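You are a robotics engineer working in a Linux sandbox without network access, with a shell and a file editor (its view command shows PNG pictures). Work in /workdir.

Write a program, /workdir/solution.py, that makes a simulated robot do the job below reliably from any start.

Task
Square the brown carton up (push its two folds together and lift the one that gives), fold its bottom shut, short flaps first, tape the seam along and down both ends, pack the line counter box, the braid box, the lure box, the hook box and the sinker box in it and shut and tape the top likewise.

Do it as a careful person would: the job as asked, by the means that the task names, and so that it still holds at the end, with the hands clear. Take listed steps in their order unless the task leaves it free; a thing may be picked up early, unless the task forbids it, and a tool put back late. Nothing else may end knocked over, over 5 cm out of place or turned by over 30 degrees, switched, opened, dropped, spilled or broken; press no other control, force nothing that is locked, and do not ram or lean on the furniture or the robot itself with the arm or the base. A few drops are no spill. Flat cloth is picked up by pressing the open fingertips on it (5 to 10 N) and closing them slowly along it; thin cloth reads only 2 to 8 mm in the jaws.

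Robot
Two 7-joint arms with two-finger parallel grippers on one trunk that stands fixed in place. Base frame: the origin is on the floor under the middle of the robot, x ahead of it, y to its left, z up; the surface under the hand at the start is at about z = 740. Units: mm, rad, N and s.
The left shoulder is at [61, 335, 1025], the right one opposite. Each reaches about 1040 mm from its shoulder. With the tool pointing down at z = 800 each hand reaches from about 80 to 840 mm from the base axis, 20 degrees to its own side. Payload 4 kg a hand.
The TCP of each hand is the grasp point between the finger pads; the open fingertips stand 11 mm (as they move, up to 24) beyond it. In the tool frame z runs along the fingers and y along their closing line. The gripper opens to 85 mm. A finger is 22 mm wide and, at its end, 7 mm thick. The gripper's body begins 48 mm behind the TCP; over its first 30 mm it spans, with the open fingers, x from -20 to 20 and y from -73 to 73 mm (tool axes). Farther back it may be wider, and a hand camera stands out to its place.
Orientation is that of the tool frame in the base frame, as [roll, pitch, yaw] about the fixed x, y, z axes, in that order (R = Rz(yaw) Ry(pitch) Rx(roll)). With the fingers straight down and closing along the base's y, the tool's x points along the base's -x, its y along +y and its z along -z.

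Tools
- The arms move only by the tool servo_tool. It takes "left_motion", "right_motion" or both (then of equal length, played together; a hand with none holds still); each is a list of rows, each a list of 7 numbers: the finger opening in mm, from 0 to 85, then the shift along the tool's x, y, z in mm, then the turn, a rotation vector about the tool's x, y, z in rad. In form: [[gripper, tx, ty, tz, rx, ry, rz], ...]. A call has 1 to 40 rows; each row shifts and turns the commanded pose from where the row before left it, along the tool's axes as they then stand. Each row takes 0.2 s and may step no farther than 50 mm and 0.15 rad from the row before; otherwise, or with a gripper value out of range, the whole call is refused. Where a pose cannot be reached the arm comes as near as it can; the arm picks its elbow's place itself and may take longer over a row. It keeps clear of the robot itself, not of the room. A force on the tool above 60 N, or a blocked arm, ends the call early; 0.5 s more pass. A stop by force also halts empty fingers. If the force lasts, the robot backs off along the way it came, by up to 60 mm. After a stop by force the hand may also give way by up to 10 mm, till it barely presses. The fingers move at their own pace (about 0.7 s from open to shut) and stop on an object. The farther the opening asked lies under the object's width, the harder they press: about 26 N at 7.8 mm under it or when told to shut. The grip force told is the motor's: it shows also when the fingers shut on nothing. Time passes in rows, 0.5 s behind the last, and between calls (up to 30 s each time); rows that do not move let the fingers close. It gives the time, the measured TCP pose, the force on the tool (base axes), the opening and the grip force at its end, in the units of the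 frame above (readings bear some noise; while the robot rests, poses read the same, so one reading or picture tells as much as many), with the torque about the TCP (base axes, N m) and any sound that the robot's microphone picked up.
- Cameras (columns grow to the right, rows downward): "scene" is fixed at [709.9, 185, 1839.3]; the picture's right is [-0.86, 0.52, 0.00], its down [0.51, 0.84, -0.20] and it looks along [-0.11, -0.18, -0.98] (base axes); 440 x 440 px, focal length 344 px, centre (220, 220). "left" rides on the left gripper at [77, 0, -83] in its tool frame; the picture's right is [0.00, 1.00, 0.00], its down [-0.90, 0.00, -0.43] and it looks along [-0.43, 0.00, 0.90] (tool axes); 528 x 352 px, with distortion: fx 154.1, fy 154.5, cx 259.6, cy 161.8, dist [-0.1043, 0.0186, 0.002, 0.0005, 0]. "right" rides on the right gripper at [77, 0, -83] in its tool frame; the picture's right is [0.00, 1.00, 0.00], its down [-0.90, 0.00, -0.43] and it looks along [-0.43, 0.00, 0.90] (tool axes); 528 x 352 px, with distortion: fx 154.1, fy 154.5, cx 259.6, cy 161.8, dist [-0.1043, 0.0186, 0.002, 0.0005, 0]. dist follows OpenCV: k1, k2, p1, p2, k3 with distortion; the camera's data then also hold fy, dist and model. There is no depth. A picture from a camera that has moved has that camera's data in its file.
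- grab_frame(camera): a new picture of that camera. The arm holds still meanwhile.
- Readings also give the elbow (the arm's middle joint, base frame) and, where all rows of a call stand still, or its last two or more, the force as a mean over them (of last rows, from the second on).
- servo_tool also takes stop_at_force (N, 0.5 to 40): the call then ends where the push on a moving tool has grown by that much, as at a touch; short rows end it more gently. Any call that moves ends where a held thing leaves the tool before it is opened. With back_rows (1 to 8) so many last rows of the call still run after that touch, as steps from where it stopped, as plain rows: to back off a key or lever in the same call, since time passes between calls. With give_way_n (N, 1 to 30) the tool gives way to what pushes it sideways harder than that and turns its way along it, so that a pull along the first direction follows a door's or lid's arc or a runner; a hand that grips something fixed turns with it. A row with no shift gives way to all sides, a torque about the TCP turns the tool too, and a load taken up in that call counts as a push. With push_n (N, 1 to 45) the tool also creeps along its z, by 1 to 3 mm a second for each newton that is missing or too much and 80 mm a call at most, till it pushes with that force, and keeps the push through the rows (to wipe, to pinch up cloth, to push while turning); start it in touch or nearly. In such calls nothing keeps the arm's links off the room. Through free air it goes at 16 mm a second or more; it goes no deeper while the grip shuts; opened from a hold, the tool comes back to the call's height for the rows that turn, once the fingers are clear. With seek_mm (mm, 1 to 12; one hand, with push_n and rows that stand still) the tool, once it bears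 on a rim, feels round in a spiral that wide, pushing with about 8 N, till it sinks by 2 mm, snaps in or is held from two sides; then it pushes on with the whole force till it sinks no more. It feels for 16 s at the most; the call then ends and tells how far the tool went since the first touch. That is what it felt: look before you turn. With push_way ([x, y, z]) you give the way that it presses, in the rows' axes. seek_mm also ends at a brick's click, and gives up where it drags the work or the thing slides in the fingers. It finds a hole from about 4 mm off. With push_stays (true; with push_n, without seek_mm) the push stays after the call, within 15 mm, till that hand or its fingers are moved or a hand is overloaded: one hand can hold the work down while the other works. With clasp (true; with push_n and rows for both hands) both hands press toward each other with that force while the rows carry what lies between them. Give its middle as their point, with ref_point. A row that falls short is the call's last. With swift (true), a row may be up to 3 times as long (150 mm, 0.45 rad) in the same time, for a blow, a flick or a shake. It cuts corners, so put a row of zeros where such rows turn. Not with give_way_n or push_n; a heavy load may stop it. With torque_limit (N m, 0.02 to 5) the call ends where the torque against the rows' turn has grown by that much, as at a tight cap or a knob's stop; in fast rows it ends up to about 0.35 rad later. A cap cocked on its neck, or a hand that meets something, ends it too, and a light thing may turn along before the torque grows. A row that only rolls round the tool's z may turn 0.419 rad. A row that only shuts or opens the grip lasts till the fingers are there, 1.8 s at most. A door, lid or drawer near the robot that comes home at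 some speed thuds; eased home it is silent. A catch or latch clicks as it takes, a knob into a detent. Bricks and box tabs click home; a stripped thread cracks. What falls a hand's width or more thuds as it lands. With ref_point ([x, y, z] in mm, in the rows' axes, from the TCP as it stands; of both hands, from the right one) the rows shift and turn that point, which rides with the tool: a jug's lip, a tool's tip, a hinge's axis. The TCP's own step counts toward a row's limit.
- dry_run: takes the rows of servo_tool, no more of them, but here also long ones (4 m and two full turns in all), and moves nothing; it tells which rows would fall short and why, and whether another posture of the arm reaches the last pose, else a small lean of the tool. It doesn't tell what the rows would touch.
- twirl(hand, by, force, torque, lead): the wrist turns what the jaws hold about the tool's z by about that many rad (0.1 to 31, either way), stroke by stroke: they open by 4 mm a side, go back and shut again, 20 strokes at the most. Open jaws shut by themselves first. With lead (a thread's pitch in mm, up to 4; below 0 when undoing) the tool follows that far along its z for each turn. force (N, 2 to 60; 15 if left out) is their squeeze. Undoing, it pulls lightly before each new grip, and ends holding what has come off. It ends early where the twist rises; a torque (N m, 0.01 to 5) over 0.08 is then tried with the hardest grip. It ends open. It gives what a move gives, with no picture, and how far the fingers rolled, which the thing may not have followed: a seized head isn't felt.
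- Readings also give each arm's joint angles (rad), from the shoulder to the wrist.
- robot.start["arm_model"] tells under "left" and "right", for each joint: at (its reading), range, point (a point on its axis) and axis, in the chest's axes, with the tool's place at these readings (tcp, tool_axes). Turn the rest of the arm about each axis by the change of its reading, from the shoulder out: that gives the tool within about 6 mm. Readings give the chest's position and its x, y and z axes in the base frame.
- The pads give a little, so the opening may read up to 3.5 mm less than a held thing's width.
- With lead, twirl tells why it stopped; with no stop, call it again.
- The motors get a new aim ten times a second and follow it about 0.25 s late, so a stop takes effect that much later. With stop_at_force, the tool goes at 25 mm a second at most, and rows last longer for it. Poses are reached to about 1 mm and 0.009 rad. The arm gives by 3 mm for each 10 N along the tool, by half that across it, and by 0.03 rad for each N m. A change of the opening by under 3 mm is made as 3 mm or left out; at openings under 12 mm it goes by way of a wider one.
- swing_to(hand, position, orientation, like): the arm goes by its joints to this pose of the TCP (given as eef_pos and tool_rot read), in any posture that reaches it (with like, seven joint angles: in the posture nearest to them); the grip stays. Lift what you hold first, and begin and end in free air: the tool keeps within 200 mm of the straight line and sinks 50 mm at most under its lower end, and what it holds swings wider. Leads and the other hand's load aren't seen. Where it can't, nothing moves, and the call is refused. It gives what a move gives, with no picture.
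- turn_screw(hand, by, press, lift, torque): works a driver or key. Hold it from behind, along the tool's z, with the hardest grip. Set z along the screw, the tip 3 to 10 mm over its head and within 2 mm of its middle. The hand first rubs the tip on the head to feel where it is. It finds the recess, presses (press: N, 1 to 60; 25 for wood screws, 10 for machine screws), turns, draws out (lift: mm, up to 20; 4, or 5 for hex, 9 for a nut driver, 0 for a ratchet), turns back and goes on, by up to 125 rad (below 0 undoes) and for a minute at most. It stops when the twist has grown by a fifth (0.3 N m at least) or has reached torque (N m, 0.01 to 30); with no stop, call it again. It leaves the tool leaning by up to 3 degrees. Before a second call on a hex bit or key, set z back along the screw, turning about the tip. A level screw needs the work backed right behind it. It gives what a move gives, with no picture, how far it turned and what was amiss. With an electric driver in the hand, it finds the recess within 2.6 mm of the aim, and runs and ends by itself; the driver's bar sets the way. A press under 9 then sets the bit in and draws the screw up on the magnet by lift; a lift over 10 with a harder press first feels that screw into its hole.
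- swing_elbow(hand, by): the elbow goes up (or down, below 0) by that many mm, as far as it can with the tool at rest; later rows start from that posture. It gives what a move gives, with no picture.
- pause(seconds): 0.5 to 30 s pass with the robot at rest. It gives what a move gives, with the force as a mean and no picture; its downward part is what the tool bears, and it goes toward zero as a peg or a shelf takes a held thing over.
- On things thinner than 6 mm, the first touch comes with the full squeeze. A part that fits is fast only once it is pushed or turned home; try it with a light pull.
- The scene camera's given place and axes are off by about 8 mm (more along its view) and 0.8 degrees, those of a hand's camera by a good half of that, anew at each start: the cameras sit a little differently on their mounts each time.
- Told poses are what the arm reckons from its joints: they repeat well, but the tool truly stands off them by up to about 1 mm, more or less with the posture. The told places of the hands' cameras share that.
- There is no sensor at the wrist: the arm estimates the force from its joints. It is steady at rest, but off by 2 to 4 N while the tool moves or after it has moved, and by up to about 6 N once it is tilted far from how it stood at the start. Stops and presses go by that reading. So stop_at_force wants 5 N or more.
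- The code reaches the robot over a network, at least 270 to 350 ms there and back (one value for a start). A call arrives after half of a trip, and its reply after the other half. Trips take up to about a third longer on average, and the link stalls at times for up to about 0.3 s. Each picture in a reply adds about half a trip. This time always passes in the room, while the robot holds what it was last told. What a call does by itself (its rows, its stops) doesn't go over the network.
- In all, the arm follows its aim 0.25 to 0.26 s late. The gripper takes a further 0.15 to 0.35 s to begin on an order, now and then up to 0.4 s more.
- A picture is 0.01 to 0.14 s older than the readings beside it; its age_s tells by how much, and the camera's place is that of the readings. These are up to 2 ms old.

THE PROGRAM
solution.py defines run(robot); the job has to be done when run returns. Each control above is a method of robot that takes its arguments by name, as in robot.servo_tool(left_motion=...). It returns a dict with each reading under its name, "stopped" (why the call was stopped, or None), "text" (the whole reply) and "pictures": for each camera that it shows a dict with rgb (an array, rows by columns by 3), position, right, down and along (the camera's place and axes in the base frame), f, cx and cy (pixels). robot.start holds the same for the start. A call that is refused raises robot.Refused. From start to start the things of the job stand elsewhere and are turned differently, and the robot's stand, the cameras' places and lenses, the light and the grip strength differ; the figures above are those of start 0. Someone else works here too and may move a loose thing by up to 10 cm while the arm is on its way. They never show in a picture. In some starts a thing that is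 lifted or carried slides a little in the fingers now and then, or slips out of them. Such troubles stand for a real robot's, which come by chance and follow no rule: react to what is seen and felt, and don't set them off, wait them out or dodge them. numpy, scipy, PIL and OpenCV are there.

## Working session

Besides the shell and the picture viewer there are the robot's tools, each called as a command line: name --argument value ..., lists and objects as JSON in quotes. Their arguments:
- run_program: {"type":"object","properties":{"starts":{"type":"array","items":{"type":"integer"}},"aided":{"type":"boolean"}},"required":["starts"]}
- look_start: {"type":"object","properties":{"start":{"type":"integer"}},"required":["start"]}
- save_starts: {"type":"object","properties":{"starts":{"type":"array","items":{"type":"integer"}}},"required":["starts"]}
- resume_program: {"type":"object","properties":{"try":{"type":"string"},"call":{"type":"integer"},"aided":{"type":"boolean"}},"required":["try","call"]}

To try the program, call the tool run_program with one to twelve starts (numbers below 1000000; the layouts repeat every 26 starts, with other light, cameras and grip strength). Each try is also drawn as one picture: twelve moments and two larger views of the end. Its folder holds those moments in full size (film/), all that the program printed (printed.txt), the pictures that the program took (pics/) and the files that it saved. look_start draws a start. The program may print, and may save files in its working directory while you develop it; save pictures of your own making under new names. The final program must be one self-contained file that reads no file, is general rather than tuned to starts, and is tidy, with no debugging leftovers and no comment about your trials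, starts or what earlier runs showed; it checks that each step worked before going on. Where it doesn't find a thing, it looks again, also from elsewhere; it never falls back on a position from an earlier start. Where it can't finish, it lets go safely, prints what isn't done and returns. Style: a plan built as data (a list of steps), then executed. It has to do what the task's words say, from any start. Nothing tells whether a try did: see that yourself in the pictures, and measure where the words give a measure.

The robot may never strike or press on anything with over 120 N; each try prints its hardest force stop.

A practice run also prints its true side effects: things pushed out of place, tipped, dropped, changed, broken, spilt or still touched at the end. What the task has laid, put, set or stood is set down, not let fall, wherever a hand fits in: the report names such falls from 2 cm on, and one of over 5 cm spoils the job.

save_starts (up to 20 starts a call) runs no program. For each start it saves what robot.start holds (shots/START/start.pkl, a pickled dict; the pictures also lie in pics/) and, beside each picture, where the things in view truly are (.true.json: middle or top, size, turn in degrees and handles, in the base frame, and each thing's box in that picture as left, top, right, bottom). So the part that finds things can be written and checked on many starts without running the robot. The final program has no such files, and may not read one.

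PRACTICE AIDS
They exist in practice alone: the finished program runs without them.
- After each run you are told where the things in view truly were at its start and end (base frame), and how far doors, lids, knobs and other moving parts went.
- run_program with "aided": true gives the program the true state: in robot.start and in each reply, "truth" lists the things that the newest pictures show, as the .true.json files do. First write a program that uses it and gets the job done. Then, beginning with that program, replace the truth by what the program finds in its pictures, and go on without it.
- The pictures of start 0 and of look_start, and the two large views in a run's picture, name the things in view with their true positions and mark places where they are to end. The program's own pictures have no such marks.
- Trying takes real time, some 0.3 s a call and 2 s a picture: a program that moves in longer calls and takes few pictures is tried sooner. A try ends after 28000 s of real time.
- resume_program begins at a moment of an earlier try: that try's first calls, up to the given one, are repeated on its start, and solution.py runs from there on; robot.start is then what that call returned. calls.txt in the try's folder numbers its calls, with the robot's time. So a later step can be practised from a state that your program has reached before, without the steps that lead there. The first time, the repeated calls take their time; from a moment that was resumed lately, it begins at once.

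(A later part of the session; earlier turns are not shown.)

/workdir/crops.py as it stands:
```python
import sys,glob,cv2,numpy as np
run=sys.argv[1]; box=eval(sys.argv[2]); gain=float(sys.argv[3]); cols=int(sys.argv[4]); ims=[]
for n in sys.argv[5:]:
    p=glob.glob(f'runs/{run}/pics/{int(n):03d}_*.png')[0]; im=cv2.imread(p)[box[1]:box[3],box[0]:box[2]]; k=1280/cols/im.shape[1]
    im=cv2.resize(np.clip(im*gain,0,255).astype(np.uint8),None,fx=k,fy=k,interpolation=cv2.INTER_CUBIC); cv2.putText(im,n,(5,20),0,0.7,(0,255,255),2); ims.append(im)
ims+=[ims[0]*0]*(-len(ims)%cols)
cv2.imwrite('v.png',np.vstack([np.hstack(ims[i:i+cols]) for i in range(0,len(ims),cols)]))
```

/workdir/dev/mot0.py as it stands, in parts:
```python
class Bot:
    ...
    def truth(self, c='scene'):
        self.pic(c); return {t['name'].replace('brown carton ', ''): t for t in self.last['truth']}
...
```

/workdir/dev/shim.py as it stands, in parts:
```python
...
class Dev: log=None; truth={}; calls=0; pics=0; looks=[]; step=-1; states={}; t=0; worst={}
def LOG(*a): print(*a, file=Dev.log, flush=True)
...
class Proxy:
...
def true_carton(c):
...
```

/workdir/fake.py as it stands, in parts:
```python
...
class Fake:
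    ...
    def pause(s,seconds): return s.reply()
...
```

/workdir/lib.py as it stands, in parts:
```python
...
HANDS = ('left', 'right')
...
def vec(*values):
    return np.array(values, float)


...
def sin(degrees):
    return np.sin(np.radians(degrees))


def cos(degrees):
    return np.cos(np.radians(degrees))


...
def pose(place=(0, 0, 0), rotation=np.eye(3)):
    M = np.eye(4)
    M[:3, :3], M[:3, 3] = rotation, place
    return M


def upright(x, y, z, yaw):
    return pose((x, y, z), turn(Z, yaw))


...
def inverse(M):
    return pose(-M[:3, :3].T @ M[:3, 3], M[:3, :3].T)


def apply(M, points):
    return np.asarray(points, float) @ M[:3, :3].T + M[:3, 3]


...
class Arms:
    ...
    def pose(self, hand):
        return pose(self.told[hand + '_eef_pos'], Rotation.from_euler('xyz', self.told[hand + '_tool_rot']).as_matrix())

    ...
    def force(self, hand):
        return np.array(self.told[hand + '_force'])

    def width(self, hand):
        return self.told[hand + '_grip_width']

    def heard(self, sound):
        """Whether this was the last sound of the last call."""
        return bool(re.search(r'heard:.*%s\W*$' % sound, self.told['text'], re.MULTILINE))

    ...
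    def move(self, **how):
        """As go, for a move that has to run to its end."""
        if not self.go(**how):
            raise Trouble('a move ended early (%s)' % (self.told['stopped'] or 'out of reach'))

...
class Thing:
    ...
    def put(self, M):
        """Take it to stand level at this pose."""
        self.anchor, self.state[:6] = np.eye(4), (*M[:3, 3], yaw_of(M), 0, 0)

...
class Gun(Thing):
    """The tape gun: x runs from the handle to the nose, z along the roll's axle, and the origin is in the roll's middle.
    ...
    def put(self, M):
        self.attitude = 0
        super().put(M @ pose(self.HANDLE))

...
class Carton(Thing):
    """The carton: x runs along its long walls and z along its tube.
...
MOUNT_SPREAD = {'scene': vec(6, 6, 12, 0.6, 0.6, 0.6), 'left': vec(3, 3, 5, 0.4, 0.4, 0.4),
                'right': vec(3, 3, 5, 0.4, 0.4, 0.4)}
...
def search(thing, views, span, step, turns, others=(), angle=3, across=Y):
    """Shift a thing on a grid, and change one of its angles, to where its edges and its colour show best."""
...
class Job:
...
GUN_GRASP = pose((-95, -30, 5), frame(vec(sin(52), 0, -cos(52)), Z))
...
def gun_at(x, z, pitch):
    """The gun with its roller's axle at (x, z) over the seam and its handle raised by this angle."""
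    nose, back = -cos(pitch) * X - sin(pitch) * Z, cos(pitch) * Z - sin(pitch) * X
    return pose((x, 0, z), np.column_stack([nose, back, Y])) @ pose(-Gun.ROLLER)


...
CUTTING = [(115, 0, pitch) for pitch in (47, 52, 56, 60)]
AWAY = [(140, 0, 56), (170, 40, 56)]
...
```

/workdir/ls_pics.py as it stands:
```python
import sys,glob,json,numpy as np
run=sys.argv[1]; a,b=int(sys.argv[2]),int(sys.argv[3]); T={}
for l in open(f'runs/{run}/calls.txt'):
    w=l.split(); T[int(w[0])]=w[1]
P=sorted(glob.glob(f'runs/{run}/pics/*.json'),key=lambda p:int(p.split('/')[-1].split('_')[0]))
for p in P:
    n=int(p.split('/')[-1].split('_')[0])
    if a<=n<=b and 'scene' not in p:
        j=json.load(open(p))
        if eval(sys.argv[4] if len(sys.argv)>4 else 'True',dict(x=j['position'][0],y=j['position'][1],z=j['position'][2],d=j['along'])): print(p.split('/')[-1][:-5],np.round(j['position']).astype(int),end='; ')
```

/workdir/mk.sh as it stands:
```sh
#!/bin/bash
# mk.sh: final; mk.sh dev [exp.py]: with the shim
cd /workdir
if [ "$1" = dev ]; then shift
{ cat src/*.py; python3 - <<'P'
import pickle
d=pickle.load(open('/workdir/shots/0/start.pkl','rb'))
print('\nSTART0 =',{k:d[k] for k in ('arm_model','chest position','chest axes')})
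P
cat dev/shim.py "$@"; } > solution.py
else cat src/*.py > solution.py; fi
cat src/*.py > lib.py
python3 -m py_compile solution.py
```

View /workdir/runs/073_start1058/film.png

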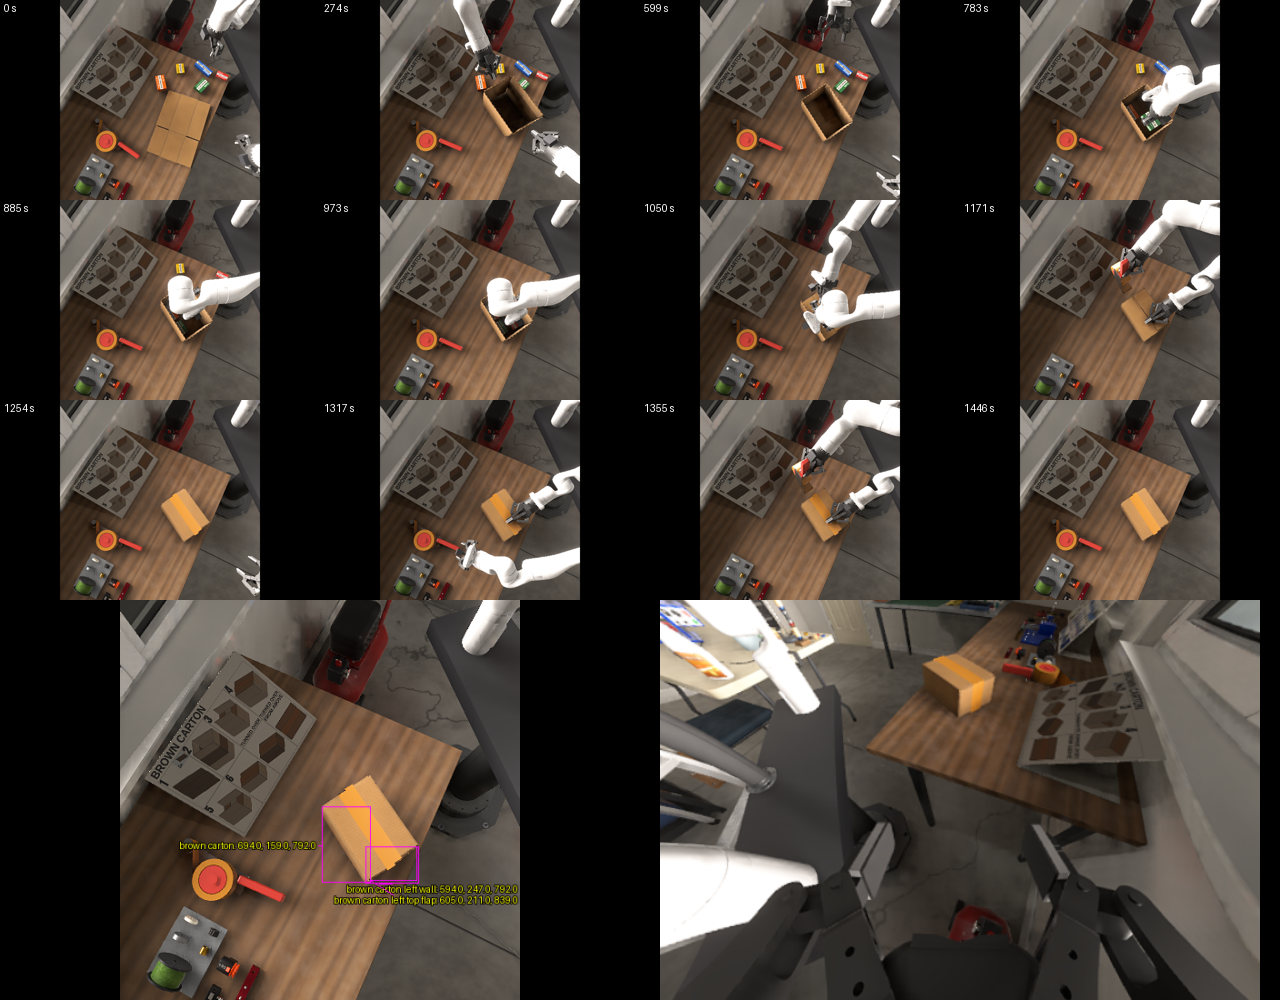

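```bash
cd /workdir && python ls_pics.py 073_start1058 300 700 "z<1010 and abs(y-130)>240"; echo; grep -h "run_tape\|TAPED" runs/074_start1060/log.txt | sed 's/q\[[^]]*\]//g' | cut -c1-150; sed -n 515,575p runs/073_start1060/calls.txt | awk '{printf "%s:%s:%s ", $1,$2,substr($4,1,4)}'
```

```text
497_left [563 403 930]; 498_right [ 681 -121  936]; 588_left [517 419 980]; 589_right [ 672 -154  983]; 590_left [517 419 980]; 591_right [ 672 -154  983]; 679_left [522 428 984]; 680_right [ 664 -152  989]; 681_left [522 428 984]; 682_right [ 664 -152  989]; 
187 474s servo run_tape L 590 3 1132 F 0 1 8 g21.9    heard: rip, rip, rip, rip
188 476s servo run_tape R 446 116 959 F -0 1 1 g0.0   
189 484s servo run_tape L 545 306 1080 F -1 3 7 g21.9    heard: rip, rip, rip, rip
190 487s servo run_tape R 572 34 954 F 0 -0 1 g0.0   
191 489s servo run_tape R 572 34 934 F 1 -1 13 g0.0   
195 498s servo run_tape L 542 345 1016 F -0 8 -2 g21.9    heard: rip, rip, rip
196 500s servo run_tape L 544 325 1031 F -4 10 -2 g21.9    heard: snap
197 503s servo run_tape L 541 350 1089 F 0 3 -2 g21.9   
  TAPED True
533 1189s servo run_tape L 606 1 1059 F 1 -0 9 g21.9    heard: rip, snap, rip, rip, rip, rip
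534 1191s servo run_tape R 475 129 884 F 0 -0 2 g0.0   
535 1200s servo run_tape L 595 309 1006 F 0 2 9 g21.9    heard: rip, rip, rip, rip
536 1202s servo run_tape R 593 33 879 F 2 2 3 g0.0   
537 1205s servo run_tape R 592 33 860 F -5 -1 13 g0.0   
541 1214s servo run_tape L 592 350 943 F 2 9 -3 g21.9    heard: rip, rip, snap, rip
542 1216s servo run_tape L 592 330 958 F 2 9 -3 g21.9    heard: snap
543 1218s servo run_tape L 591 354 1015 F 0 2 -4 g21.9   
  TAPED True
515:1138.1:serv 516:1140.5:serv 517:1140.9:grab 518:1141.4:grab 519:1141.9:grab 520:1149.8:serv 521:1151.9:serv 522:1153.5:serv 523:1155.1:serv 524:1157.9:serv 525:1158.3:dry_ 526:1163.6:serv 527:1164.0:grab 528:1169.4:serv 529:1171.0:serv 530:1174.1:serv 531:1176.0:serv 532:1176.3:grab 533:1176.7:grab 534:1179.9:serv 535:1180.4:dry_ 536:1183.2:serv 537:1183.5:dry_ 538:1188.5:serv 539:1188.9:grab 540:1189.4:grab 541:1189.8:grab 542:1190.9:grab 543:1191.4:grab 544:1192.0:dry_ 545:1195.5:serv 546:1195.8:dry_ 547:1197.5:serv 548:1197.8:grab 549:1198.3:grab 550:1198.8:grab 551:1202.2:dry_ 552:1209.6:serv 553:1212.8:serv 554:1213.1:grab 555:1213.7:grab 556:1214.2:grab 557:1217.1:dry_ 558:1220.9:serv 559:1221.2:grab 560:1221.7:grab 561:1223.3:serv 562:1225.4:serv 563:1227.8:serv 564:1228.1:grab 565:1234.7:serv 566:1235.1:dry_ 567:1239.9:serv 568:1240.2:grab 569:1240.9:grab 570:1241.4:grab 571:1241.9:grab 572:1250.9:serv 573:1253.4:serv 574:1261.6:serv 575:1264.8:serv 
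```

```bash
cd /workdir && python ls_pics.py 074_start1060 500 600 "True"; echo; python ls_pics.py 073_start1058 545 670 "True"; echo; python ls_pics.py 073_start1060 1000 1050; python crops.py 073_start1058 "(130,20,400,240)" 1.3 4 590 591 681 682
```

```text
501_left [589 367 932]; 502_right [ 624 -175  936]; 507_left [ 601  270 1006]; 508_right [ 616  -84 1009]; 510_left [ 601  270 1006]; 511_right [ 616  -84 1009]; 517_left [ 729  121 1024]; 518_right [ 550  -30 1057]; 523_left [ 727  121 1024]; 524_right [624 -17 967]; 534_left [652 210 991]; 535_right [ 584  -39 1062]; 539_left [ 477  395 1121]; 540_right [ 584  -39 1062]; 547_left [ 476  395 1121]; 548_right [548 129 954]; 552_left [828 188 952]; 556_left [892 130 884]; 560_left [ 501  -97 1040]; 562_left [ 501  -97 1040]; 563_right [548 129 954]; 570_left [ 484  319 1016]; 571_right [530  30 954]; 577_left [ 817  196 1034]; 583_left [828 186 951]; 590_left [569 395 979]; 591_right [ 595 -205  984]; 592_left [569 395 979]; 593_right [ 595 -205  984]; 
548_left [884 245 951]; 552_left [949 184 884]; 556_left [ 559  -73 1038]; 558_left [ 559  -73 1038]; 559_right [554 165 954]; 566_left [ 451  326 1014]; 567_right [557  62 953]; 575_left [ 876  251 1032]; 581_left [891 237 964]; 588_left [517 419 980]; 589_right [ 672 -154  983]; 590_left [517 419 980]; 591_right [ 672 -154  983]; 597_left [ 493  437 1120]; 598_right [ 361 -450 1131]; 603_left [ 492  437 1120]; 604_right [548 165 954]; 608_left [886 242 951]; 612_left [950 184 884]; 616_left [ 557  -74 1039]; 619_left [ 874  252 1035]; 625_left [882 249 969]; 629_left [889 244 944]; 637_left [882 233 945]; 641_left [889 230 953]; 645_left [957 176 884]; 649_left [ 556  -72 1041]; 651_left [ 556  -72 1040]; 652_right [548 165 954]; 659_left [ 450  329 1016]; 660_right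 [557  62 954]; 666_left [ 874  253 1034]; 
1000_left [ 465  382 1114]; 1001_right [ 360 -451 1132]; 1009_left [ 465  382 1114]; 1010_right [526 119 955]; 1014_left [828 176 952]; 1018_left [892 115 887]; 1022_left [ 473 -106 1040]; 1024_left [ 473 -106 1040]; 1025_right [526 119 954]; 1032_left [ 480  309 1009]; 1033_right [513  19 954]; 1039_left [ 817  190 1033]; 1045_left [826 181 952]; 
```

View /workdir/v.png

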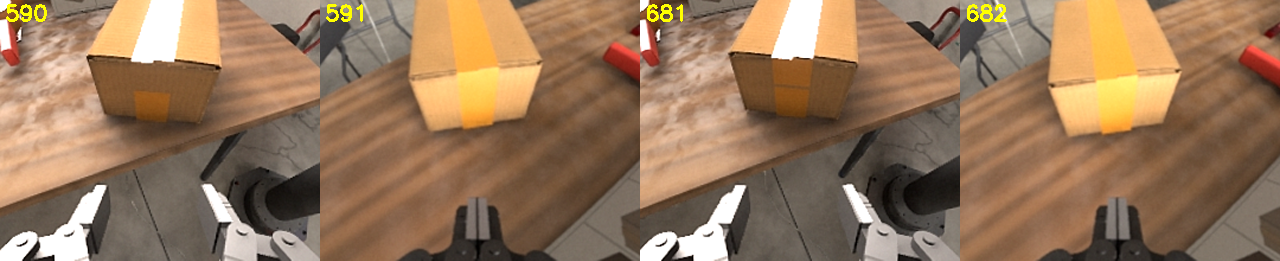

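```bash
cd /workdir && cat > t_far.py <<'P'
import glob,re,sys
for f in sorted(glob.glob('runs/*/log.txt')):
    if f[5:8] not in sys.argv[1:]: continue
    L=[re.sub(r'q\[[^]]*\]','',l.rstrip()) for l in open(f)]; step=None
    for i,l in enumerate(L):
        if l.startswith('===='): step=l.split()[1]
        if 'SEE carton' in l and 'run_tape R' in L[i-1]:
            F=lambda s:re.search(r'F (\S+ \S+ \S+)',s).group(1).ljust(9); H=lambda s:''.join(w[0] for w in re.findall(r'rip|snap|thud',s))
            err=re.search(r'err (\[[^]]*\])',l); j=i+1; out=[]
            while 'run_tape L' in L[j]: out.append(F(L[j])+H(L[j])); j+=1
            held=[x for x in L[:i] if 'SEE held' in x][-1]
            print(f[5:8],f[14:18].strip('/l').ljust(4),step.ljust(2),'seam',F(L[i-3]),'bar',F(L[i-1]),err and err.group(1),'|',' | '.join(out[:-1]),re.search(r'gun (\[.*\]|None)',held).group(1))
P
python t_far.py 067 068 069 070 074
```

```text
067 117  7  seam -1 -4 4   bar -4 -4 9   [-0.9 -1.3  0.2] | -1 3 -5  rrr | -1 4 -4  s [-2.3  1.   2.9 -1.8 -0.5 -0.2]
067 117  16 seam -1 -2 2   bar -8 -4 12  [-1.6 -1.2 -0.1] | -2 3 -5  rrrsr | -2 5 -2  s [-1.4  2.4  2.2 -1.8 -0.3 -0.3]
067 129  7  seam -1 -1 2   bar -3 -4 11  [ 0.2 -0.7  0.7] | -0 3 -5  rrr | 0 3 -6   s [-1.8  0.7 -0.  -2.   0.4 -0.3]
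067 129  16 seam 1 -2 3    bar -5 -7 11  [-0.8 -0.5 -0.1] | -1 4 -5  rrrsr | -2 3 -5  s [-1.7  0.1  1.1 -1.9 -0.6  1.4]
067 520  7  seam 0 -2 3    bar -1 -2 11  [-0.2 -1.   0.3] | -2 3 -5  rr | -1 3 -5  s [ 0.9 -0.4 -1.4 -1.6  0.1 -0.9]
067 520  16 seam -2 -3 3   bar -5 -6 10  [ 1.1 -1.1  0.2] | -2 4 -5  rrrsr | -1 4 -5  s [-1.2 -1.2 -0.  -1.7  0.2 -0.3]
067 522  7  seam 0 -4 3    bar 0 -2 14   [-0.3 -0.4 -0.1] | 0 3 -4   rrr | 0 3 -4    | 0 6 -4   s [-2.8  0.   1.8 -1.7 -0.6  0.1]
067 522  16 seam 1 -3 3    bar -3 -3 15  [-1.  -0.9 -0.5] | 0 4 -5   rrrsr | 1 3 -5   s [-1.8 -0.4 -0.1 -1.5 -0.6  1.6]
067 523  7  seam -1 -1 3   bar -2 -4 16  [-1.6 -1.4  0.6] | -2 2 -5  rr | -3 4 -6  s [-0.1  1.2  2.3 -1.8 -0.1 -0. ]
067 523  16 seam -2 -3 1   bar -3 -4 17  [-1.3 -2.2  0.6] | -2 4 -5  rrrsr | -2 3 -5  s [-1.3  0.4  4.5 -1.6 -0.2  0.6]
067 525  7  seam -1 -0 1   bar 1 -3 9    [-1.1 -1.5  0.7] | -2 5 -7  rrr | -1 6 -8   | -2 8 -7  s [ 0.1  1.7  0.5 -2.   0.3 -0.1]
067 525  16 seam -3 1 1    bar -3 -5 13  [-2.8 -1.6 -0.2] | -3 8 -8  rrrsr | -4 7 -7  s [ 1.   2.2 -0.9 -1.3  0.2 -0.7]
067 531  7  seam 1 -1 2    bar 0 -2 12   [-0.4 -1.3  0.3] | 2 4 -6   rrr | 2 3 -5    | 3 6 -3   s [-1.7 -0.5  1.4 -1.7 -0.2 -0.7]
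067 531  16 seam 0 -1 2    bar -1 -3 14  [ 0.1 -0.8  0.2] | 1 5 -6   rrrsr | 2 5 -6   s [-2.  -0.2  1.  -1.8 -0.1 -0.4]
067 536  7  seam -1 3 2    bar -0 -1 10  [-1.5  0.3 -0.2] | 0 8 -5   rrr | -1 7 -6  s [ 0.1  1.4  2.1 -2.4 -0.1  0.2]
067 536  16 seam 0 2 2     bar -4 -2 13  [-1.4  0.3  0.1] | -0 7 -4  rrsr | -1 8 -5  s [-0.8  1.   2.5 -1.8  0.4 -1.1]
067 541  7  seam 4 0 4     bar -4 0 9    [-0.5 -1.2  0.3] | 2 6 -3   rrr | 3 4 -3   s [ 1.8  0.3 -1.5 -1.6  0.  -1.6]
067 544  7  seam -0 -4 2   bar -2 -1 16  [-0.6 -1.4  0.4] | 1 3 -6   rrr | 1 3 -5   s [-0.1 -1.   2.  -1.8 -0.5 -0.4]
067 544  16 seam 2 -4 2    bar -4 -2 17  [-0.6 -1.5  0.9] | 3 1 -6   rrrsr | 2 2 -6   s [-1.4 -1.6  1.4 -1.4 -0.7 -0.8]
068 541  7  seam 4 0 4     bar -5 -0 10  [-0.3 -1.   0. ] | 2 4 -3   rr | 2 6 -3   s [-1.6 -0.5  0.6 -1.2 -0.6 -0.7]
068 541  16 seam 2 1 6     bar -11 -3 16 [-1.9 -0.7 -0.2] | 2 6 -3   rrrsr | 3 6 -3   s [-2.5 -1.   0.5 -1.4 -0.8  0.4]
068 547  7  seam -2 -1 3   bar 1 -0 16   [-3.  -1.  -0.2] | -1 5 -4  rrr | -1 4 -5  s [ 0.   0.6  1.9 -1.6  0.4  0.3]
068 547  16 seam -1 0 2    bar -3 -2 13  [-2.4 -0.4  0.1] | -1 6 -5  rrrsr | -0 5 -4  s [ 0.3  1.8 -0.4 -1.5 -0.3 -0.3]
068 549  7  seam 0 -0 1    bar -3 1 15   [-0.3 -1.7  0.8] | -1 5 -5  rrr | -2 7 -4  s [-2.6  0.   0.3 -1.8  0.3 -0.3]
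068 549  16 seam 1 -0 2    bar -7 -1 14  [-1.2 -2.2  0. ] | -1 6 -6  rrrsr | -1 6 -6  s [-2.7 -0.9  1.6 -1.9 -0.   0.1]
068 550  7  seam 2 -1 4    bar -2 -3 10  [ 1.3  0.2  0.8] | -1 1 -4  rrr | 1 0 -2   s [ 0.   1.2 -0.7 -2.2  0.3 -0.3]
068 550  16 seam 2 -1 -2   bar -1 -5 27  [-2.2 -0.5  0. ] |  None
068 550  16 seam 1 -3 4    bar -5 -5 12  [ 0.3 -0.3  0.2] | -0 3 -3  rrrsr | -0 3 -1  s [-0.9  1.   0.2 -1.8  0.2  0.1]
068 552  7  seam -4 -0 4   bar 0 -4 10   [ 0.7 -0.   0.7] | -6 4 -4  rrr | -4 4 -4  s [ 1.5 -0.4  0.  -1.6  0.  -1.3]
068 552  16 seam -5 -1 4   bar -3 -1 13  [ 1.   0.7  0.5] | -5 4 -3  rrsr | -5 4 -3  s [-0.1 -0.1 -0.3 -1.6 -0.2 -1.2]
068 553  7  seam -1 0 4    bar -4 -2 9   [-0.6  0.  -0.3] | -1 5 -4  rr | 0 5 -4   s [ 0.8  3.1  0.3 -2.7  0.1 -0.8]
068 553  16 seam -1 -0 3   bar -7 -3 11  [-0.6 -0.1 -0.3] | 0 6 -2   rrsr | 0 6 -3   s [ 2.2  1.8  1.9 -2.   0.4 -0.6]
068 554  7  seam -0 0 -2   bar -0 -3 26  [-0.3 -0.1  0.3] |  None
068 555  7  seam 2 -2 3    bar -1 0 11   [ 0.2  0.9 -0.3] | 0 2 -4   rr | -1 4 -4   | -1 5 -2  s [-1.8 -1.9  0.8 -1.4 -0.5 -0.2]
068 555  16 seam 1 -1 4    bar -3 -3 11  [-0.3  0.7 -0.2] | 1 4 -5   rrrsr | -0 4 -6  s [-0.6 -0.4 -0.4 -1.7 -0.3 -0.2]
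068 556  7  seam -1 -2 3   bar -3 2 8    [-0.   0.1 -0.1] | -3 2 -4  rrr | -2 1 -3   | -4 5 -2  s [-1.8  0.6  0.1 -2.   0.1 -0.2]
068 556  16 seam -3 -2 1   bar -4 -0 10  [-0.5  0.  -0.3] | -4 3 -4  rrsr | -5 4 -4  s [-1.6  1.   2.  -2.1  0.3 -0.3]
068 558  7  seam 1 3 4     bar -2 0 6    [-1.1  1.1  0.5] | 0 8 -2   rrr | 0 7 -2    | 1 9 -2   s [-0.6  1.7  0.8 -1.6 -0.3 -0.3]
068 558  16 seam 3 3 4     bar -4 -1 11  [-1.5  0.9  0.3] | 4 8 -5   rrrsr | 0 10 -4  s [ 1.4  1.   1.3 -1.5 -0.2 -0.1]
069 550  7  seam 1 -2 5    bar -2 -4 11  [ 1.2 -0.4  0.8] | -1 2 -4  rrr | 1 1 -3   s [-0.1  1.4  1.4 -2.1 -0.2  0.2]
069 550  16 seam -0 -1 6   bar -5 -4 12  [ 0.4  0.2  0.1] | 1 3 -1   rrrsr | -2 2 -4  s [-1.1  0.6  0.2 -2.1 -0.2 -0.2]
069 554  7  seam 2 -0 10   bar -1 -2 8   [-1.8 -0.7 -0.5] | -1 2 -1  rrr | 0 4 -1   s [ 0.9 -0.4 -0.9 -1.9  0.2 -0.9]
069 560  7  seam -0 3 5    bar -2 -4 10  [-1.1  2.1  0.6] | 0 4 -4   rr | -1 5 -6  s [ 0.8  1.2 -0.4 -1.6  0.6 -0.5]
069 560  16 seam 0 1 2     bar -4 -5 11  [-0.3  2.7 -0.3] | -1 8 -6  rrrsr | 0 8 -5   s [ 1.   1.8  0.9 -1.5  0.   0.2]
069 561  7  seam 0 -0 7    bar -2 0 12   [-0.6  0.4  0. ] | -3 1 1   rrr | 1 1 -3   s [-0.7 -3.3  0.5 -1.9 -0.1 -1. ]
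069 561  16 seam 1 -1 6    bar -7 -1 12  [-0.1  0.5 -0.1] | 0 4 -2   rrrsr | -0 4 -2  s [-0.  -3.8 -0.6 -1.7 -0.5 -0.4]
069 562  7  seam -2 1 1    bar -1 -0 15  [ 0.2 -0.2  0.1] | -0 5 -6  rrr | 1 5 -7   s [ 0.9 -0.7 -0.2 -2.  -0.1  0. ]
069 562  16 seam 0 1 2     bar -5 -1 14  [-0.2 -0.4  0.1] | -0 4 -7  rrrsrr | -0 6 -7  s [ 3.3 -0.8  2.8 -1.9  0.5 -0.7]
069 563  7  seam 1 0 4     bar -3 1 12   [-0.2 -0.1  0.6] | -1 5 -4  rrr | -1 6 -4  s [ 0.9  2.3  3.  -2.2  0.1  0.4]
069 563  16 seam 2 0 3     bar -5 -1 12  [ 0.5 -0.2  0.1] | -1 4 -6  rrrsr | -1 6 -4  s [-0.5  1.7  0.1 -2.2  0.5  0.1]
069 564  7  seam -1 -1 5   bar -3 -1 6   [-0.3  0.4  0.5] | -4 6 -5  rr | -3 6 -3  s [ 3.8  1.3  0.3 -2.   0.6 -0.7]
069 564  16 seam -2 1 5    bar -5 -3 8   [-0.4  0.3  0.6] | -4 7 -4  rrrsr | -2 6 -5  s [-0.8  0.   3.1 -1.8 -0.1 -0.3]
069 565  7  seam 0 2 5     bar -2 -4 6   [-0.6  2.4  0.4] | 1 6 -4   rrr | -1 6 -5  s [-1.6 -1.4  1.4 -1.6 -0.  -0.2]
069 565  16 seam -1 1 6    bar -2 -5 10  [-0.4  2.4 -0.4] | 0 7 -4   rrsr | -1 7 -5  s [-1.2 -0.9  0.9 -2.  -0.  -0.1]
069 566  7  seam 1 -6 6    bar -2 -0 12  [-0.6  0.  -0.1] | 2 1 -6   rrr | 1 2 -4   s [-1.2  1.1  0.5 -1.9 -0.2  2.1]
069 566  16 seam 2 -5 5    bar -4 -3 12  [ 0.1  0.   0.2] | 2 -1 -5  rrrsr | 2 1 -5   s [-2.4  0.6  2.3 -1.9 -0.3  0.2]
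069 569  7  seam -1 2 7    bar -3 -0 13  [-0.4  0.7  0.3] | -4 5 -1  rrr | -3 3 -1  s [ 2.3 -0.  -0.9 -1.6 -0.2 -0.9]
069 569  16 seam -2 1 6    bar -6 -3 12  [-0.8  0.5 -0.2] | -2 5 -1  rrrsr | -4 6 -2  s [-0.8 -0.7 -1.1 -1.6  0.1 -0.5]
070 554  16 seam 2 -2 7    bar -2 -2 9   [ 0.1 -0.6  0.1] | -1 5 -1  rrrsrr | -1 6 -2  s [ 0.4  0.9  4.5 -1.9  0.5 -0.2]
074 1060 7  seam -1 3 7    bar 1 -1 13   [-1.4 -0.2  0.1] | -0 8 -2  rrr | -4 10 -2 s [-0.3 -0.6  0.3 -1.9 -0.2 -0.6]
074 1060 16 seam 0 2 9     bar -5 -1 13  [-0.2 -0.7  0.2] | 2 9 -3   rrsr | 2 9 -3   s [ 1.2 -0.7  0.2 -1.7 -0.4 -0.6]
```

```bash
cd /workdir && cat > dev/peek.py <<'P'
def run(robot):
    Dev.log=open('log.txt','w'); r=robot.start; LOG(r['text'][:1500])
    r=robot.pause(seconds=0.5); LOG(r['text'][:1500])
    for c in MOUNT_SPREAD:
        Dev.truth.update({t['name'].replace('brown carton ',''): t for t in robot.grab_frame(camera=c).get('truth',[])})
    c=Carton(); c.lying=False; c.put(upright(600,100,792,92)); s,tilt=true_carton(c); W=upright(*s[:4]); LOG(s,tilt)
    for h in HANDS:
        M=pose(r[h+'_eef_pos'], Rotation.from_euler('xyz', r[h+'_tool_rot']).as_matrix())
        if h=='left':
            G=inverse(W)@M@inverse(GUN_GRASP); print('roller',apply(G,Gun.ROLLER),'nose',G[:3,0]*100,'axle',G[:3,2]*100)
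        else: print('right',apply(inverse(W),M[:3,3]))
    print(Dev.truth.get('red tape gun'))
P
./mk.sh dev dev/peek.py
```

```text
(no output)
```

resume_program --try "073_start1060" --call 520 --aided true

```text
start 1060: the program ran to its end; ended at 1153 s after 4 calls; force stops 0; side effects: pc carton front top is still touched; pc gun is still touched; picture: runs/075_start1060/film.png
truly, at the start (base frame, mm): line counter box middle [509.0, -200.0, 760.0], turned -169.0 degrees; brown carton inside top [631.0, 177.0, 818.0], turned -128.0 degrees; braid box middle [463.0, -115.0, 758.0], turned -142.0 degrees; lure box middle [400.0, -64.0, 754.0], turned -141.0 degrees; hook box middle [308.0, -52.0, 752.0], turned -41.0 degrees; sinker box middle [326.0, 43.0, 754.0], turned -110.0 degrees; brown carton front bottom flap middle [596.0, 204.0, 742.0], turned to 0.0 degrees (shut 90.0, open 0.0); brown carton left bottom flap middle [621.0, 229.0, 748.0], turned to 0.0 degrees (shut 90.0, open 0.0); brown carton back bottom flap middle [505.0, 85.0, 751.0], turned to 0.0 degrees (shut 90.0, open 0.0); brown carton back top flap middle [646.0, -23.0, 751.0], turned to 0.0 degrees (shut 90.0, open 0.0); brown carton back wall middle [575.0, 31.0, 751.0], turned to 178.0 degrees (shut 90.0, open 0.0); carton leaflet middle [787.0, -250.0, 825.0], turned -142.0 degrees; brown carton left wall middle [688.0, 178.0, 748.0], turned to 2.0 degrees (shut 90.0, open 0.0); brown carton left top flap middle [755.0, 126.0, 748.0], turned to 0.0 degrees (shut 90.0, open 0.0); brown carton front top flap middle [737.0, 96.0, 742.0], turned to 0.0 degrees (shut 90.0, open 0.0)
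truly, at the end (base frame, mm): brown carton middle [686.0, 100.0, 792.0], turned -88.0 degrees; brown carton right top flap middle [610.0, 21.0, 839.0], turned to 90.0 degrees (shut 90.0, open 0.0); brown carton back top flap middle [571.0, 90.0, 843.0], turned to 90.3 degrees (shut 90.0, open 0.0); brown carton right wall middle [612.0, -17.0, 792.0], turned to 87.6 degrees (shut 90.0, open 0.0); brown carton front top flap middle [648.0, 98.0, 843.0], turned to 90.3 degrees (shut 90.0, open 0.0); red tape gun middle [599.0, 277.0, 947.0], turned -96.0 degrees; brown carton back wall middle [532.0, 89.0, 792.0], turned to 92.4 degrees (shut 90.0, open 0.0); brown carton left top flap middle [608.0, 168.0, 839.0], turned to 90.0 degrees (shut 90.0, open 0.0); brown carton left wall middle [606.0, 206.0, 792.0], turned to 87.6 degrees (shut 90.0, open 0.0); carton leaflet middle [787.0, -250.0, 825.0], turned -142.0 degrees; clip-on line counter middle [1002.0, 353.0, 768.0], turned -135.0 degrees; counter rail middle [986.0, 426.0, 752.0], turned -135.0 degrees
truly, parts that move: brown carton front bottom flap turns from 90 (shut) to 0 (open) degrees: 0 at the start, 0 to 90.3 on the way, 90 at the end; brown carton left bottom flap turns from 90 (shut) to 0 (open) degrees: 0 at the start, 0 to 132.5 on the way, 89.7 at the end; brown carton back bottom flap turns from 90 (shut) to 0 (open) degrees: 0 at the start, -2.5 to 90.3 on the way, 90 at the end; brown carton back top flap turns from 90 (shut) to 0 (open) degrees: 0 at the start, -2.7 to 90.7 on the way, 90.3 at the end; brown carton back wall turns from 90 (shut) to 0 (open) degrees: 178 at the start, 45 to 178 on the way, 92.4 at the end; brown carton left wall turns from 90 (shut) to 0 (open) degrees: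 2 at the start, 2 to 135 on the way, 87.6 at the end; brown carton left top flap turns from 90 (shut) to 0 (open) degrees: 0 at the start, 0 to 131.4 on the way, 90 at the end; brown carton front top flap turns from 90 (shut) to 0 (open) degrees: 0 at the start, -0.3 to 90.3 on the way, 90.3 at the end
roller [102.4  -3.9  17.7] nose [-81.9  -1.1 -57.4] axle [ -1.  100.   -0.4]
right [-61.2  17.5  67.7]
{'name': 'red tape gun', 'centre': [599.0, 277.0, 947.0], 'size': [307.0, 125.0, 58.0], 'yaw': -96.0, 'tilt': 68, 'foot_top_z': [836.0, 1057.0], 'handles': [[602.0, 371.0, 959.0]]}
```

```bash
cd /workdir && cut -c1-330 runs/075_start1060/log.txt | grep -v "^right_j\|elbow\|chest"; ls runs/075_start1060/pics | tail -8
```

```text
time_s: 1149.8
left_eef_pos: [598.6, 343.4, 949.0]
left_tool_rot: [-2.073, 0.365, -2.532]
left_force: [-0.6, 6.5, 13.1]
left_moment: [-2.53, 0.23, -0.31]
left_grip_width: 39.3
left_gripper_force: 33.4
left_joint angles: [-1.306, 1.257, -1.426, 1.988, 0.813, 0.25, 2.552]
right_eef_pos: [593.4, 32.8, 860.0]
right_tool_rot: [-3.124, -1.341, 0.008]
right_force: [-3.3, -0.3, 12.4]
right_moment: [0.18, 0.14, -0.07]
right_grip_width: 0.0
right_gripper_force: 26.1
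left joints allow a turn about the tool's z of: [0.873, -6.283]
heard: rip, rip
time_s: 1151.2
left_eef_pos: [598.6, 343.4, 949.0]
left_tool_rot: [-2.073, 0.365, -2.532]
left_force: [-0.6, 6.5, 13.0]
left_mean force: [-0.64, 6.43, 13.06]
left_moment: [-2.53, 0.21, -0.29]
left_grip_width: 39.3
left_gripper_force: 33.2
left_joint angles: [-1.306, 1.257, -1.426, 1.988, 0.813, 0.25, 2.552]
right_eef_pos: [593.4, 32.8, 860.0]
right_tool_rot: [-3.124, -1.341, 0.008]
right_force: [-3.4, -0.3, 12.4]
right_mean force: [-3.4, -0.28, 12.46]
right_moment: [0.18, 0.14, -0.07]
right_grip_width: 0.0
right_gripper_force: 25.8
[ 609.1   94.4  792.3   91.7    0.     0.    92.4   90.    90.3   90.    90.3   89.7   90.     0.    90. ] 0.0784148504664287
571_scene.json
571_scene.png
572_left.json
572_left.png
573_right.json
573_right.png
```

View /workdir/runs/075_start1060/film.png

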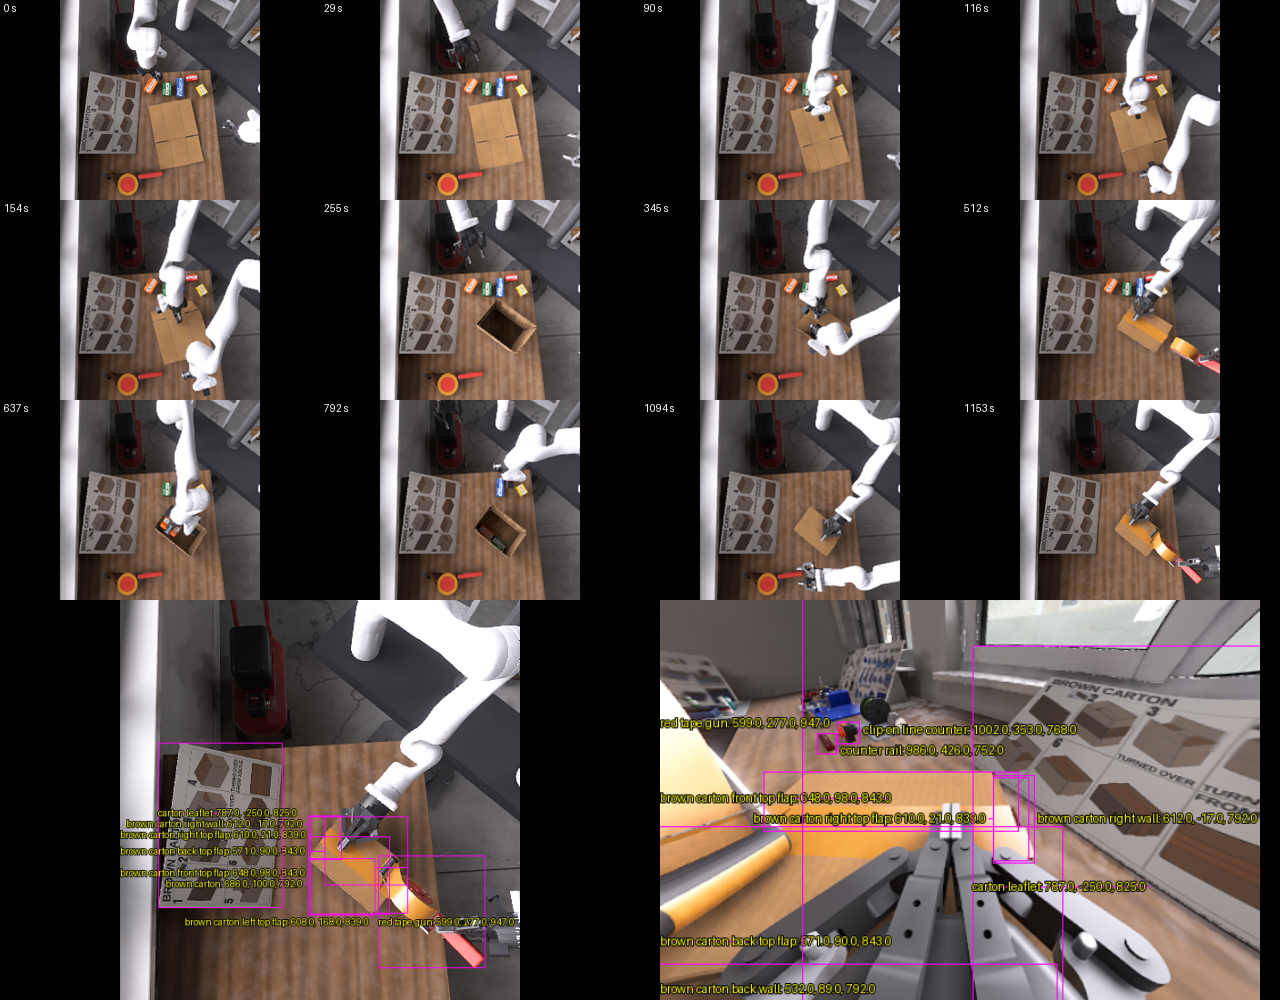

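```bash
cd /workdir; cat > dev/corner.py <<'P'
def run(robot):
    Dev.log=open('log.txt','w'); job=Job(Proxy(robot)); Dev.job=job; arms=job.arms; r=job.robot
    for c in MOUNT_SPREAD: r.grab_frame(camera=c)
    c=Carton(); c.lying=False; c.put(upright(600,100,792,92)); s,tilt=true_carton(c); W=upright(*s[:4])
    arms.opening.update(left=0,right=0); arms.aim['left']=W@gun_at(80,59,40)@GUN_GRASP
    def show(tag):
        G=inverse(W)@arms.pose('left')@inverse(GUN_GRASP); t=r.grab_frame(camera='scene').get('truth',[]); t=[x for x in t if 'gun' in x['name']]
        if t:
            h,m=apply(inverse(W),[t[0]['handles'][0],t[0]['centre']]); a=np.degrees(np.arctan2(*(h-m)[[2,0]]))+10.4
            roller=h+230*vec(-cos(a),0,-sin(a))-29.5*vec(-sin(a),0,cos(a))
        print(tag,'hand says',apply(G,Gun.ROLLER),'true',roller if t else None,'F',arms.force('left')@W[:3,:3],'M',np.array(arms.told['left_moment'])@W[:3,1],'g',arms.width('left'),re.findall('heard:(.*)',arms.told['text']))
    def roll(st,speed=30): arms.move(left=[W@gun_at(*x)@GUN_GRASP for x in st],speed=speed,rest=1); show(st[-1])
    show('start')
    for st in WAY: roll(st)
    for st in CUTTING:
        roll([st])
        if arms.heard('snap'): break
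    roll(AWAY,60); roll([(230,90,45)],60); r.grab_frame(camera='left')
P
cat > /tmp/d.py <<'P'
WAY=[[(110, 60, 35), (119, 59, 33), (123, 54, 31)],[ (121, 45, 30), (113, 42, 30)],[(122,59,33),(131,55,31)],[(130,46,30),(113,42,30)],[(113,0,30),(115,0,40)]]
P
./mk.sh dev dev/corner.py /tmp/d.py
```

```text
(no output)
```

resume_program --try "073_start1060" --call 519 --aided true

```text
start 1060: the program crashed; ended at 1142 s after 0 calls; force stops 0; side effects: pc carton front top is still touched; pc gun is still touched; picture: runs/076_start1060/film.png
truly, at the start (base frame, mm): line counter box middle [509.0, -200.0, 760.0], turned -169.0 degrees; brown carton inside top [631.0, 177.0, 818.0], turned -128.0 degrees; braid box middle [463.0, -115.0, 758.0], turned -142.0 degrees; lure box middle [400.0, -64.0, 754.0], turned -141.0 degrees; hook box middle [308.0, -52.0, 752.0], turned -41.0 degrees; sinker box middle [326.0, 43.0, 754.0], turned -110.0 degrees; brown carton front bottom flap middle [596.0, 204.0, 742.0], turned to 0.0 degrees (shut 90.0, open 0.0); brown carton left bottom flap middle [621.0, 229.0, 748.0], turned to 0.0 degrees (shut 90.0, open 0.0); brown carton back bottom flap middle [505.0, 85.0, 751.0], turned to 0.0 degrees (shut 90.0, open 0.0); brown carton back top flap middle [646.0, -23.0, 751.0], turned to 0.0 degrees (shut 90.0, open 0.0); brown carton back wall middle [575.0, 31.0, 751.0], turned to 178.0 degrees (shut 90.0, open 0.0); carton leaflet middle [787.0, -250.0, 825.0], turned -142.0 degrees; brown carton left wall middle [688.0, 178.0, 748.0], turned to 2.0 degrees (shut 90.0, open 0.0); brown carton left top flap middle [755.0, 126.0, 748.0], turned to 0.0 degrees (shut 90.0, open 0.0); brown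 carton front top flap middle [737.0, 96.0, 742.0], turned to 0.0 degrees (shut 90.0, open 0.0)
truly, at the end (base frame, mm): brown carton middle [686.0, 100.0, 792.0], turned -88.0 degrees; line counter box middle [659.0, 49.0, 767.0], turned -88.0 degrees; brown carton inside top [609.0, 97.0, 748.0], turned -88.0 degrees; braid box middle [657.0, 143.0, 765.0], turned -88.0 degrees; lure box middle [582.0, 56.0, 761.0], turned -89.0 degrees; hook box middle [578.0, 154.0, 759.0], turned -88.0 degrees; sinker box middle [576.0, 92.0, 787.0], turned -88.0 degrees; brown carton right top flap middle [610.0, 21.0, 839.0], turned to 90.0 degrees (shut 90.0, open 0.0); brown carton back top flap middle [571.0, 90.0, 843.0], turned to 90.3 degrees (shut 90.0, open 0.0); brown carton right wall middle [612.0, -17.0, 792.0], turned to 87.6 degrees (shut 90.0, open 0.0); brown carton front top flap middle [648.0, 98.0, 843.0], turned to 90.3 degrees (shut 90.0, open 0.0); red tape gun middle [604.0, 246.0, 982.0], turned -89.0 degrees; brown carton back wall middle [532.0, 89.0, 792.0], turned to 92.4 degrees (shut 90.0, open 0.0); brown carton back bottom flap middle [571.0, 90.0, 742.0], turned to 90.0 degrees (shut 90.0, open 0.0); brown carton left top flap middle [608.0, 168.0, 839.0], turned to 90.0 degrees (shut 90.0, open 0.0); brown carton front bottom flap middle [648.0, 98.0, 742.0], turned to 90.0 degrees (shut 90.0, open 0.0)
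truly, parts that move: brown carton front bottom flap turns from 90 (shut) to 0 (open) degrees: 0 at the start, 0 to 90.3 on the way, 90 at the end; brown carton left bottom flap turns from 90 (shut) to 0 (open) degrees: 0 at the start, 0 to 132.5 on the way, 89.7 at the end; brown carton back bottom flap turns from 90 (shut) to 0 (open) degrees: 0 at the start, -2.5 to 90.3 on the way, 90 at the end; brown carton back top flap turns from 90 (shut) to 0 (open) degrees: 0 at the start, -2.7 to 90.7 on the way, 90.3 at the end; brown carton back wall turns from 90 (shut) to 0 (open) degrees: 178 at the start, 45 to 178 on the way, 92.4 at the end; brown carton left wall turns from 90 (shut) to 0 (open) degrees: 2 at the start, 2 to 135 on the way, 87.6 at the end; brown carton left top flap turns from 90 (shut) to 0 (open) degrees: 0 at the start, 0 to 131.4 on the way, 90 at the end; brown carton front top flap turns from 90 (shut) to 0 (open) degrees: 0 at the start, -0.3 to 90.3 on the way, 90.3 at the end
Traceback (most recent call last):
  File "solution.py", line 2436, in run
    Dev.log=open('log.txt','w'); job=Job(Proxy(robot)); Dev.job=job; arms=job.arms; r=job.robot
                                     ~~~^^^^^^^^^^^^^^
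  File "solution.py", line 997, in __init__
    self.casts = {camera: colour_cast(robot.start['pictures'][camera]) for camera in MOUNT_SPREAD}
                                      ~~~~~~~~~~~~~~~~~~~~~~~^^^^^^^^
KeyError: 'scene'
```

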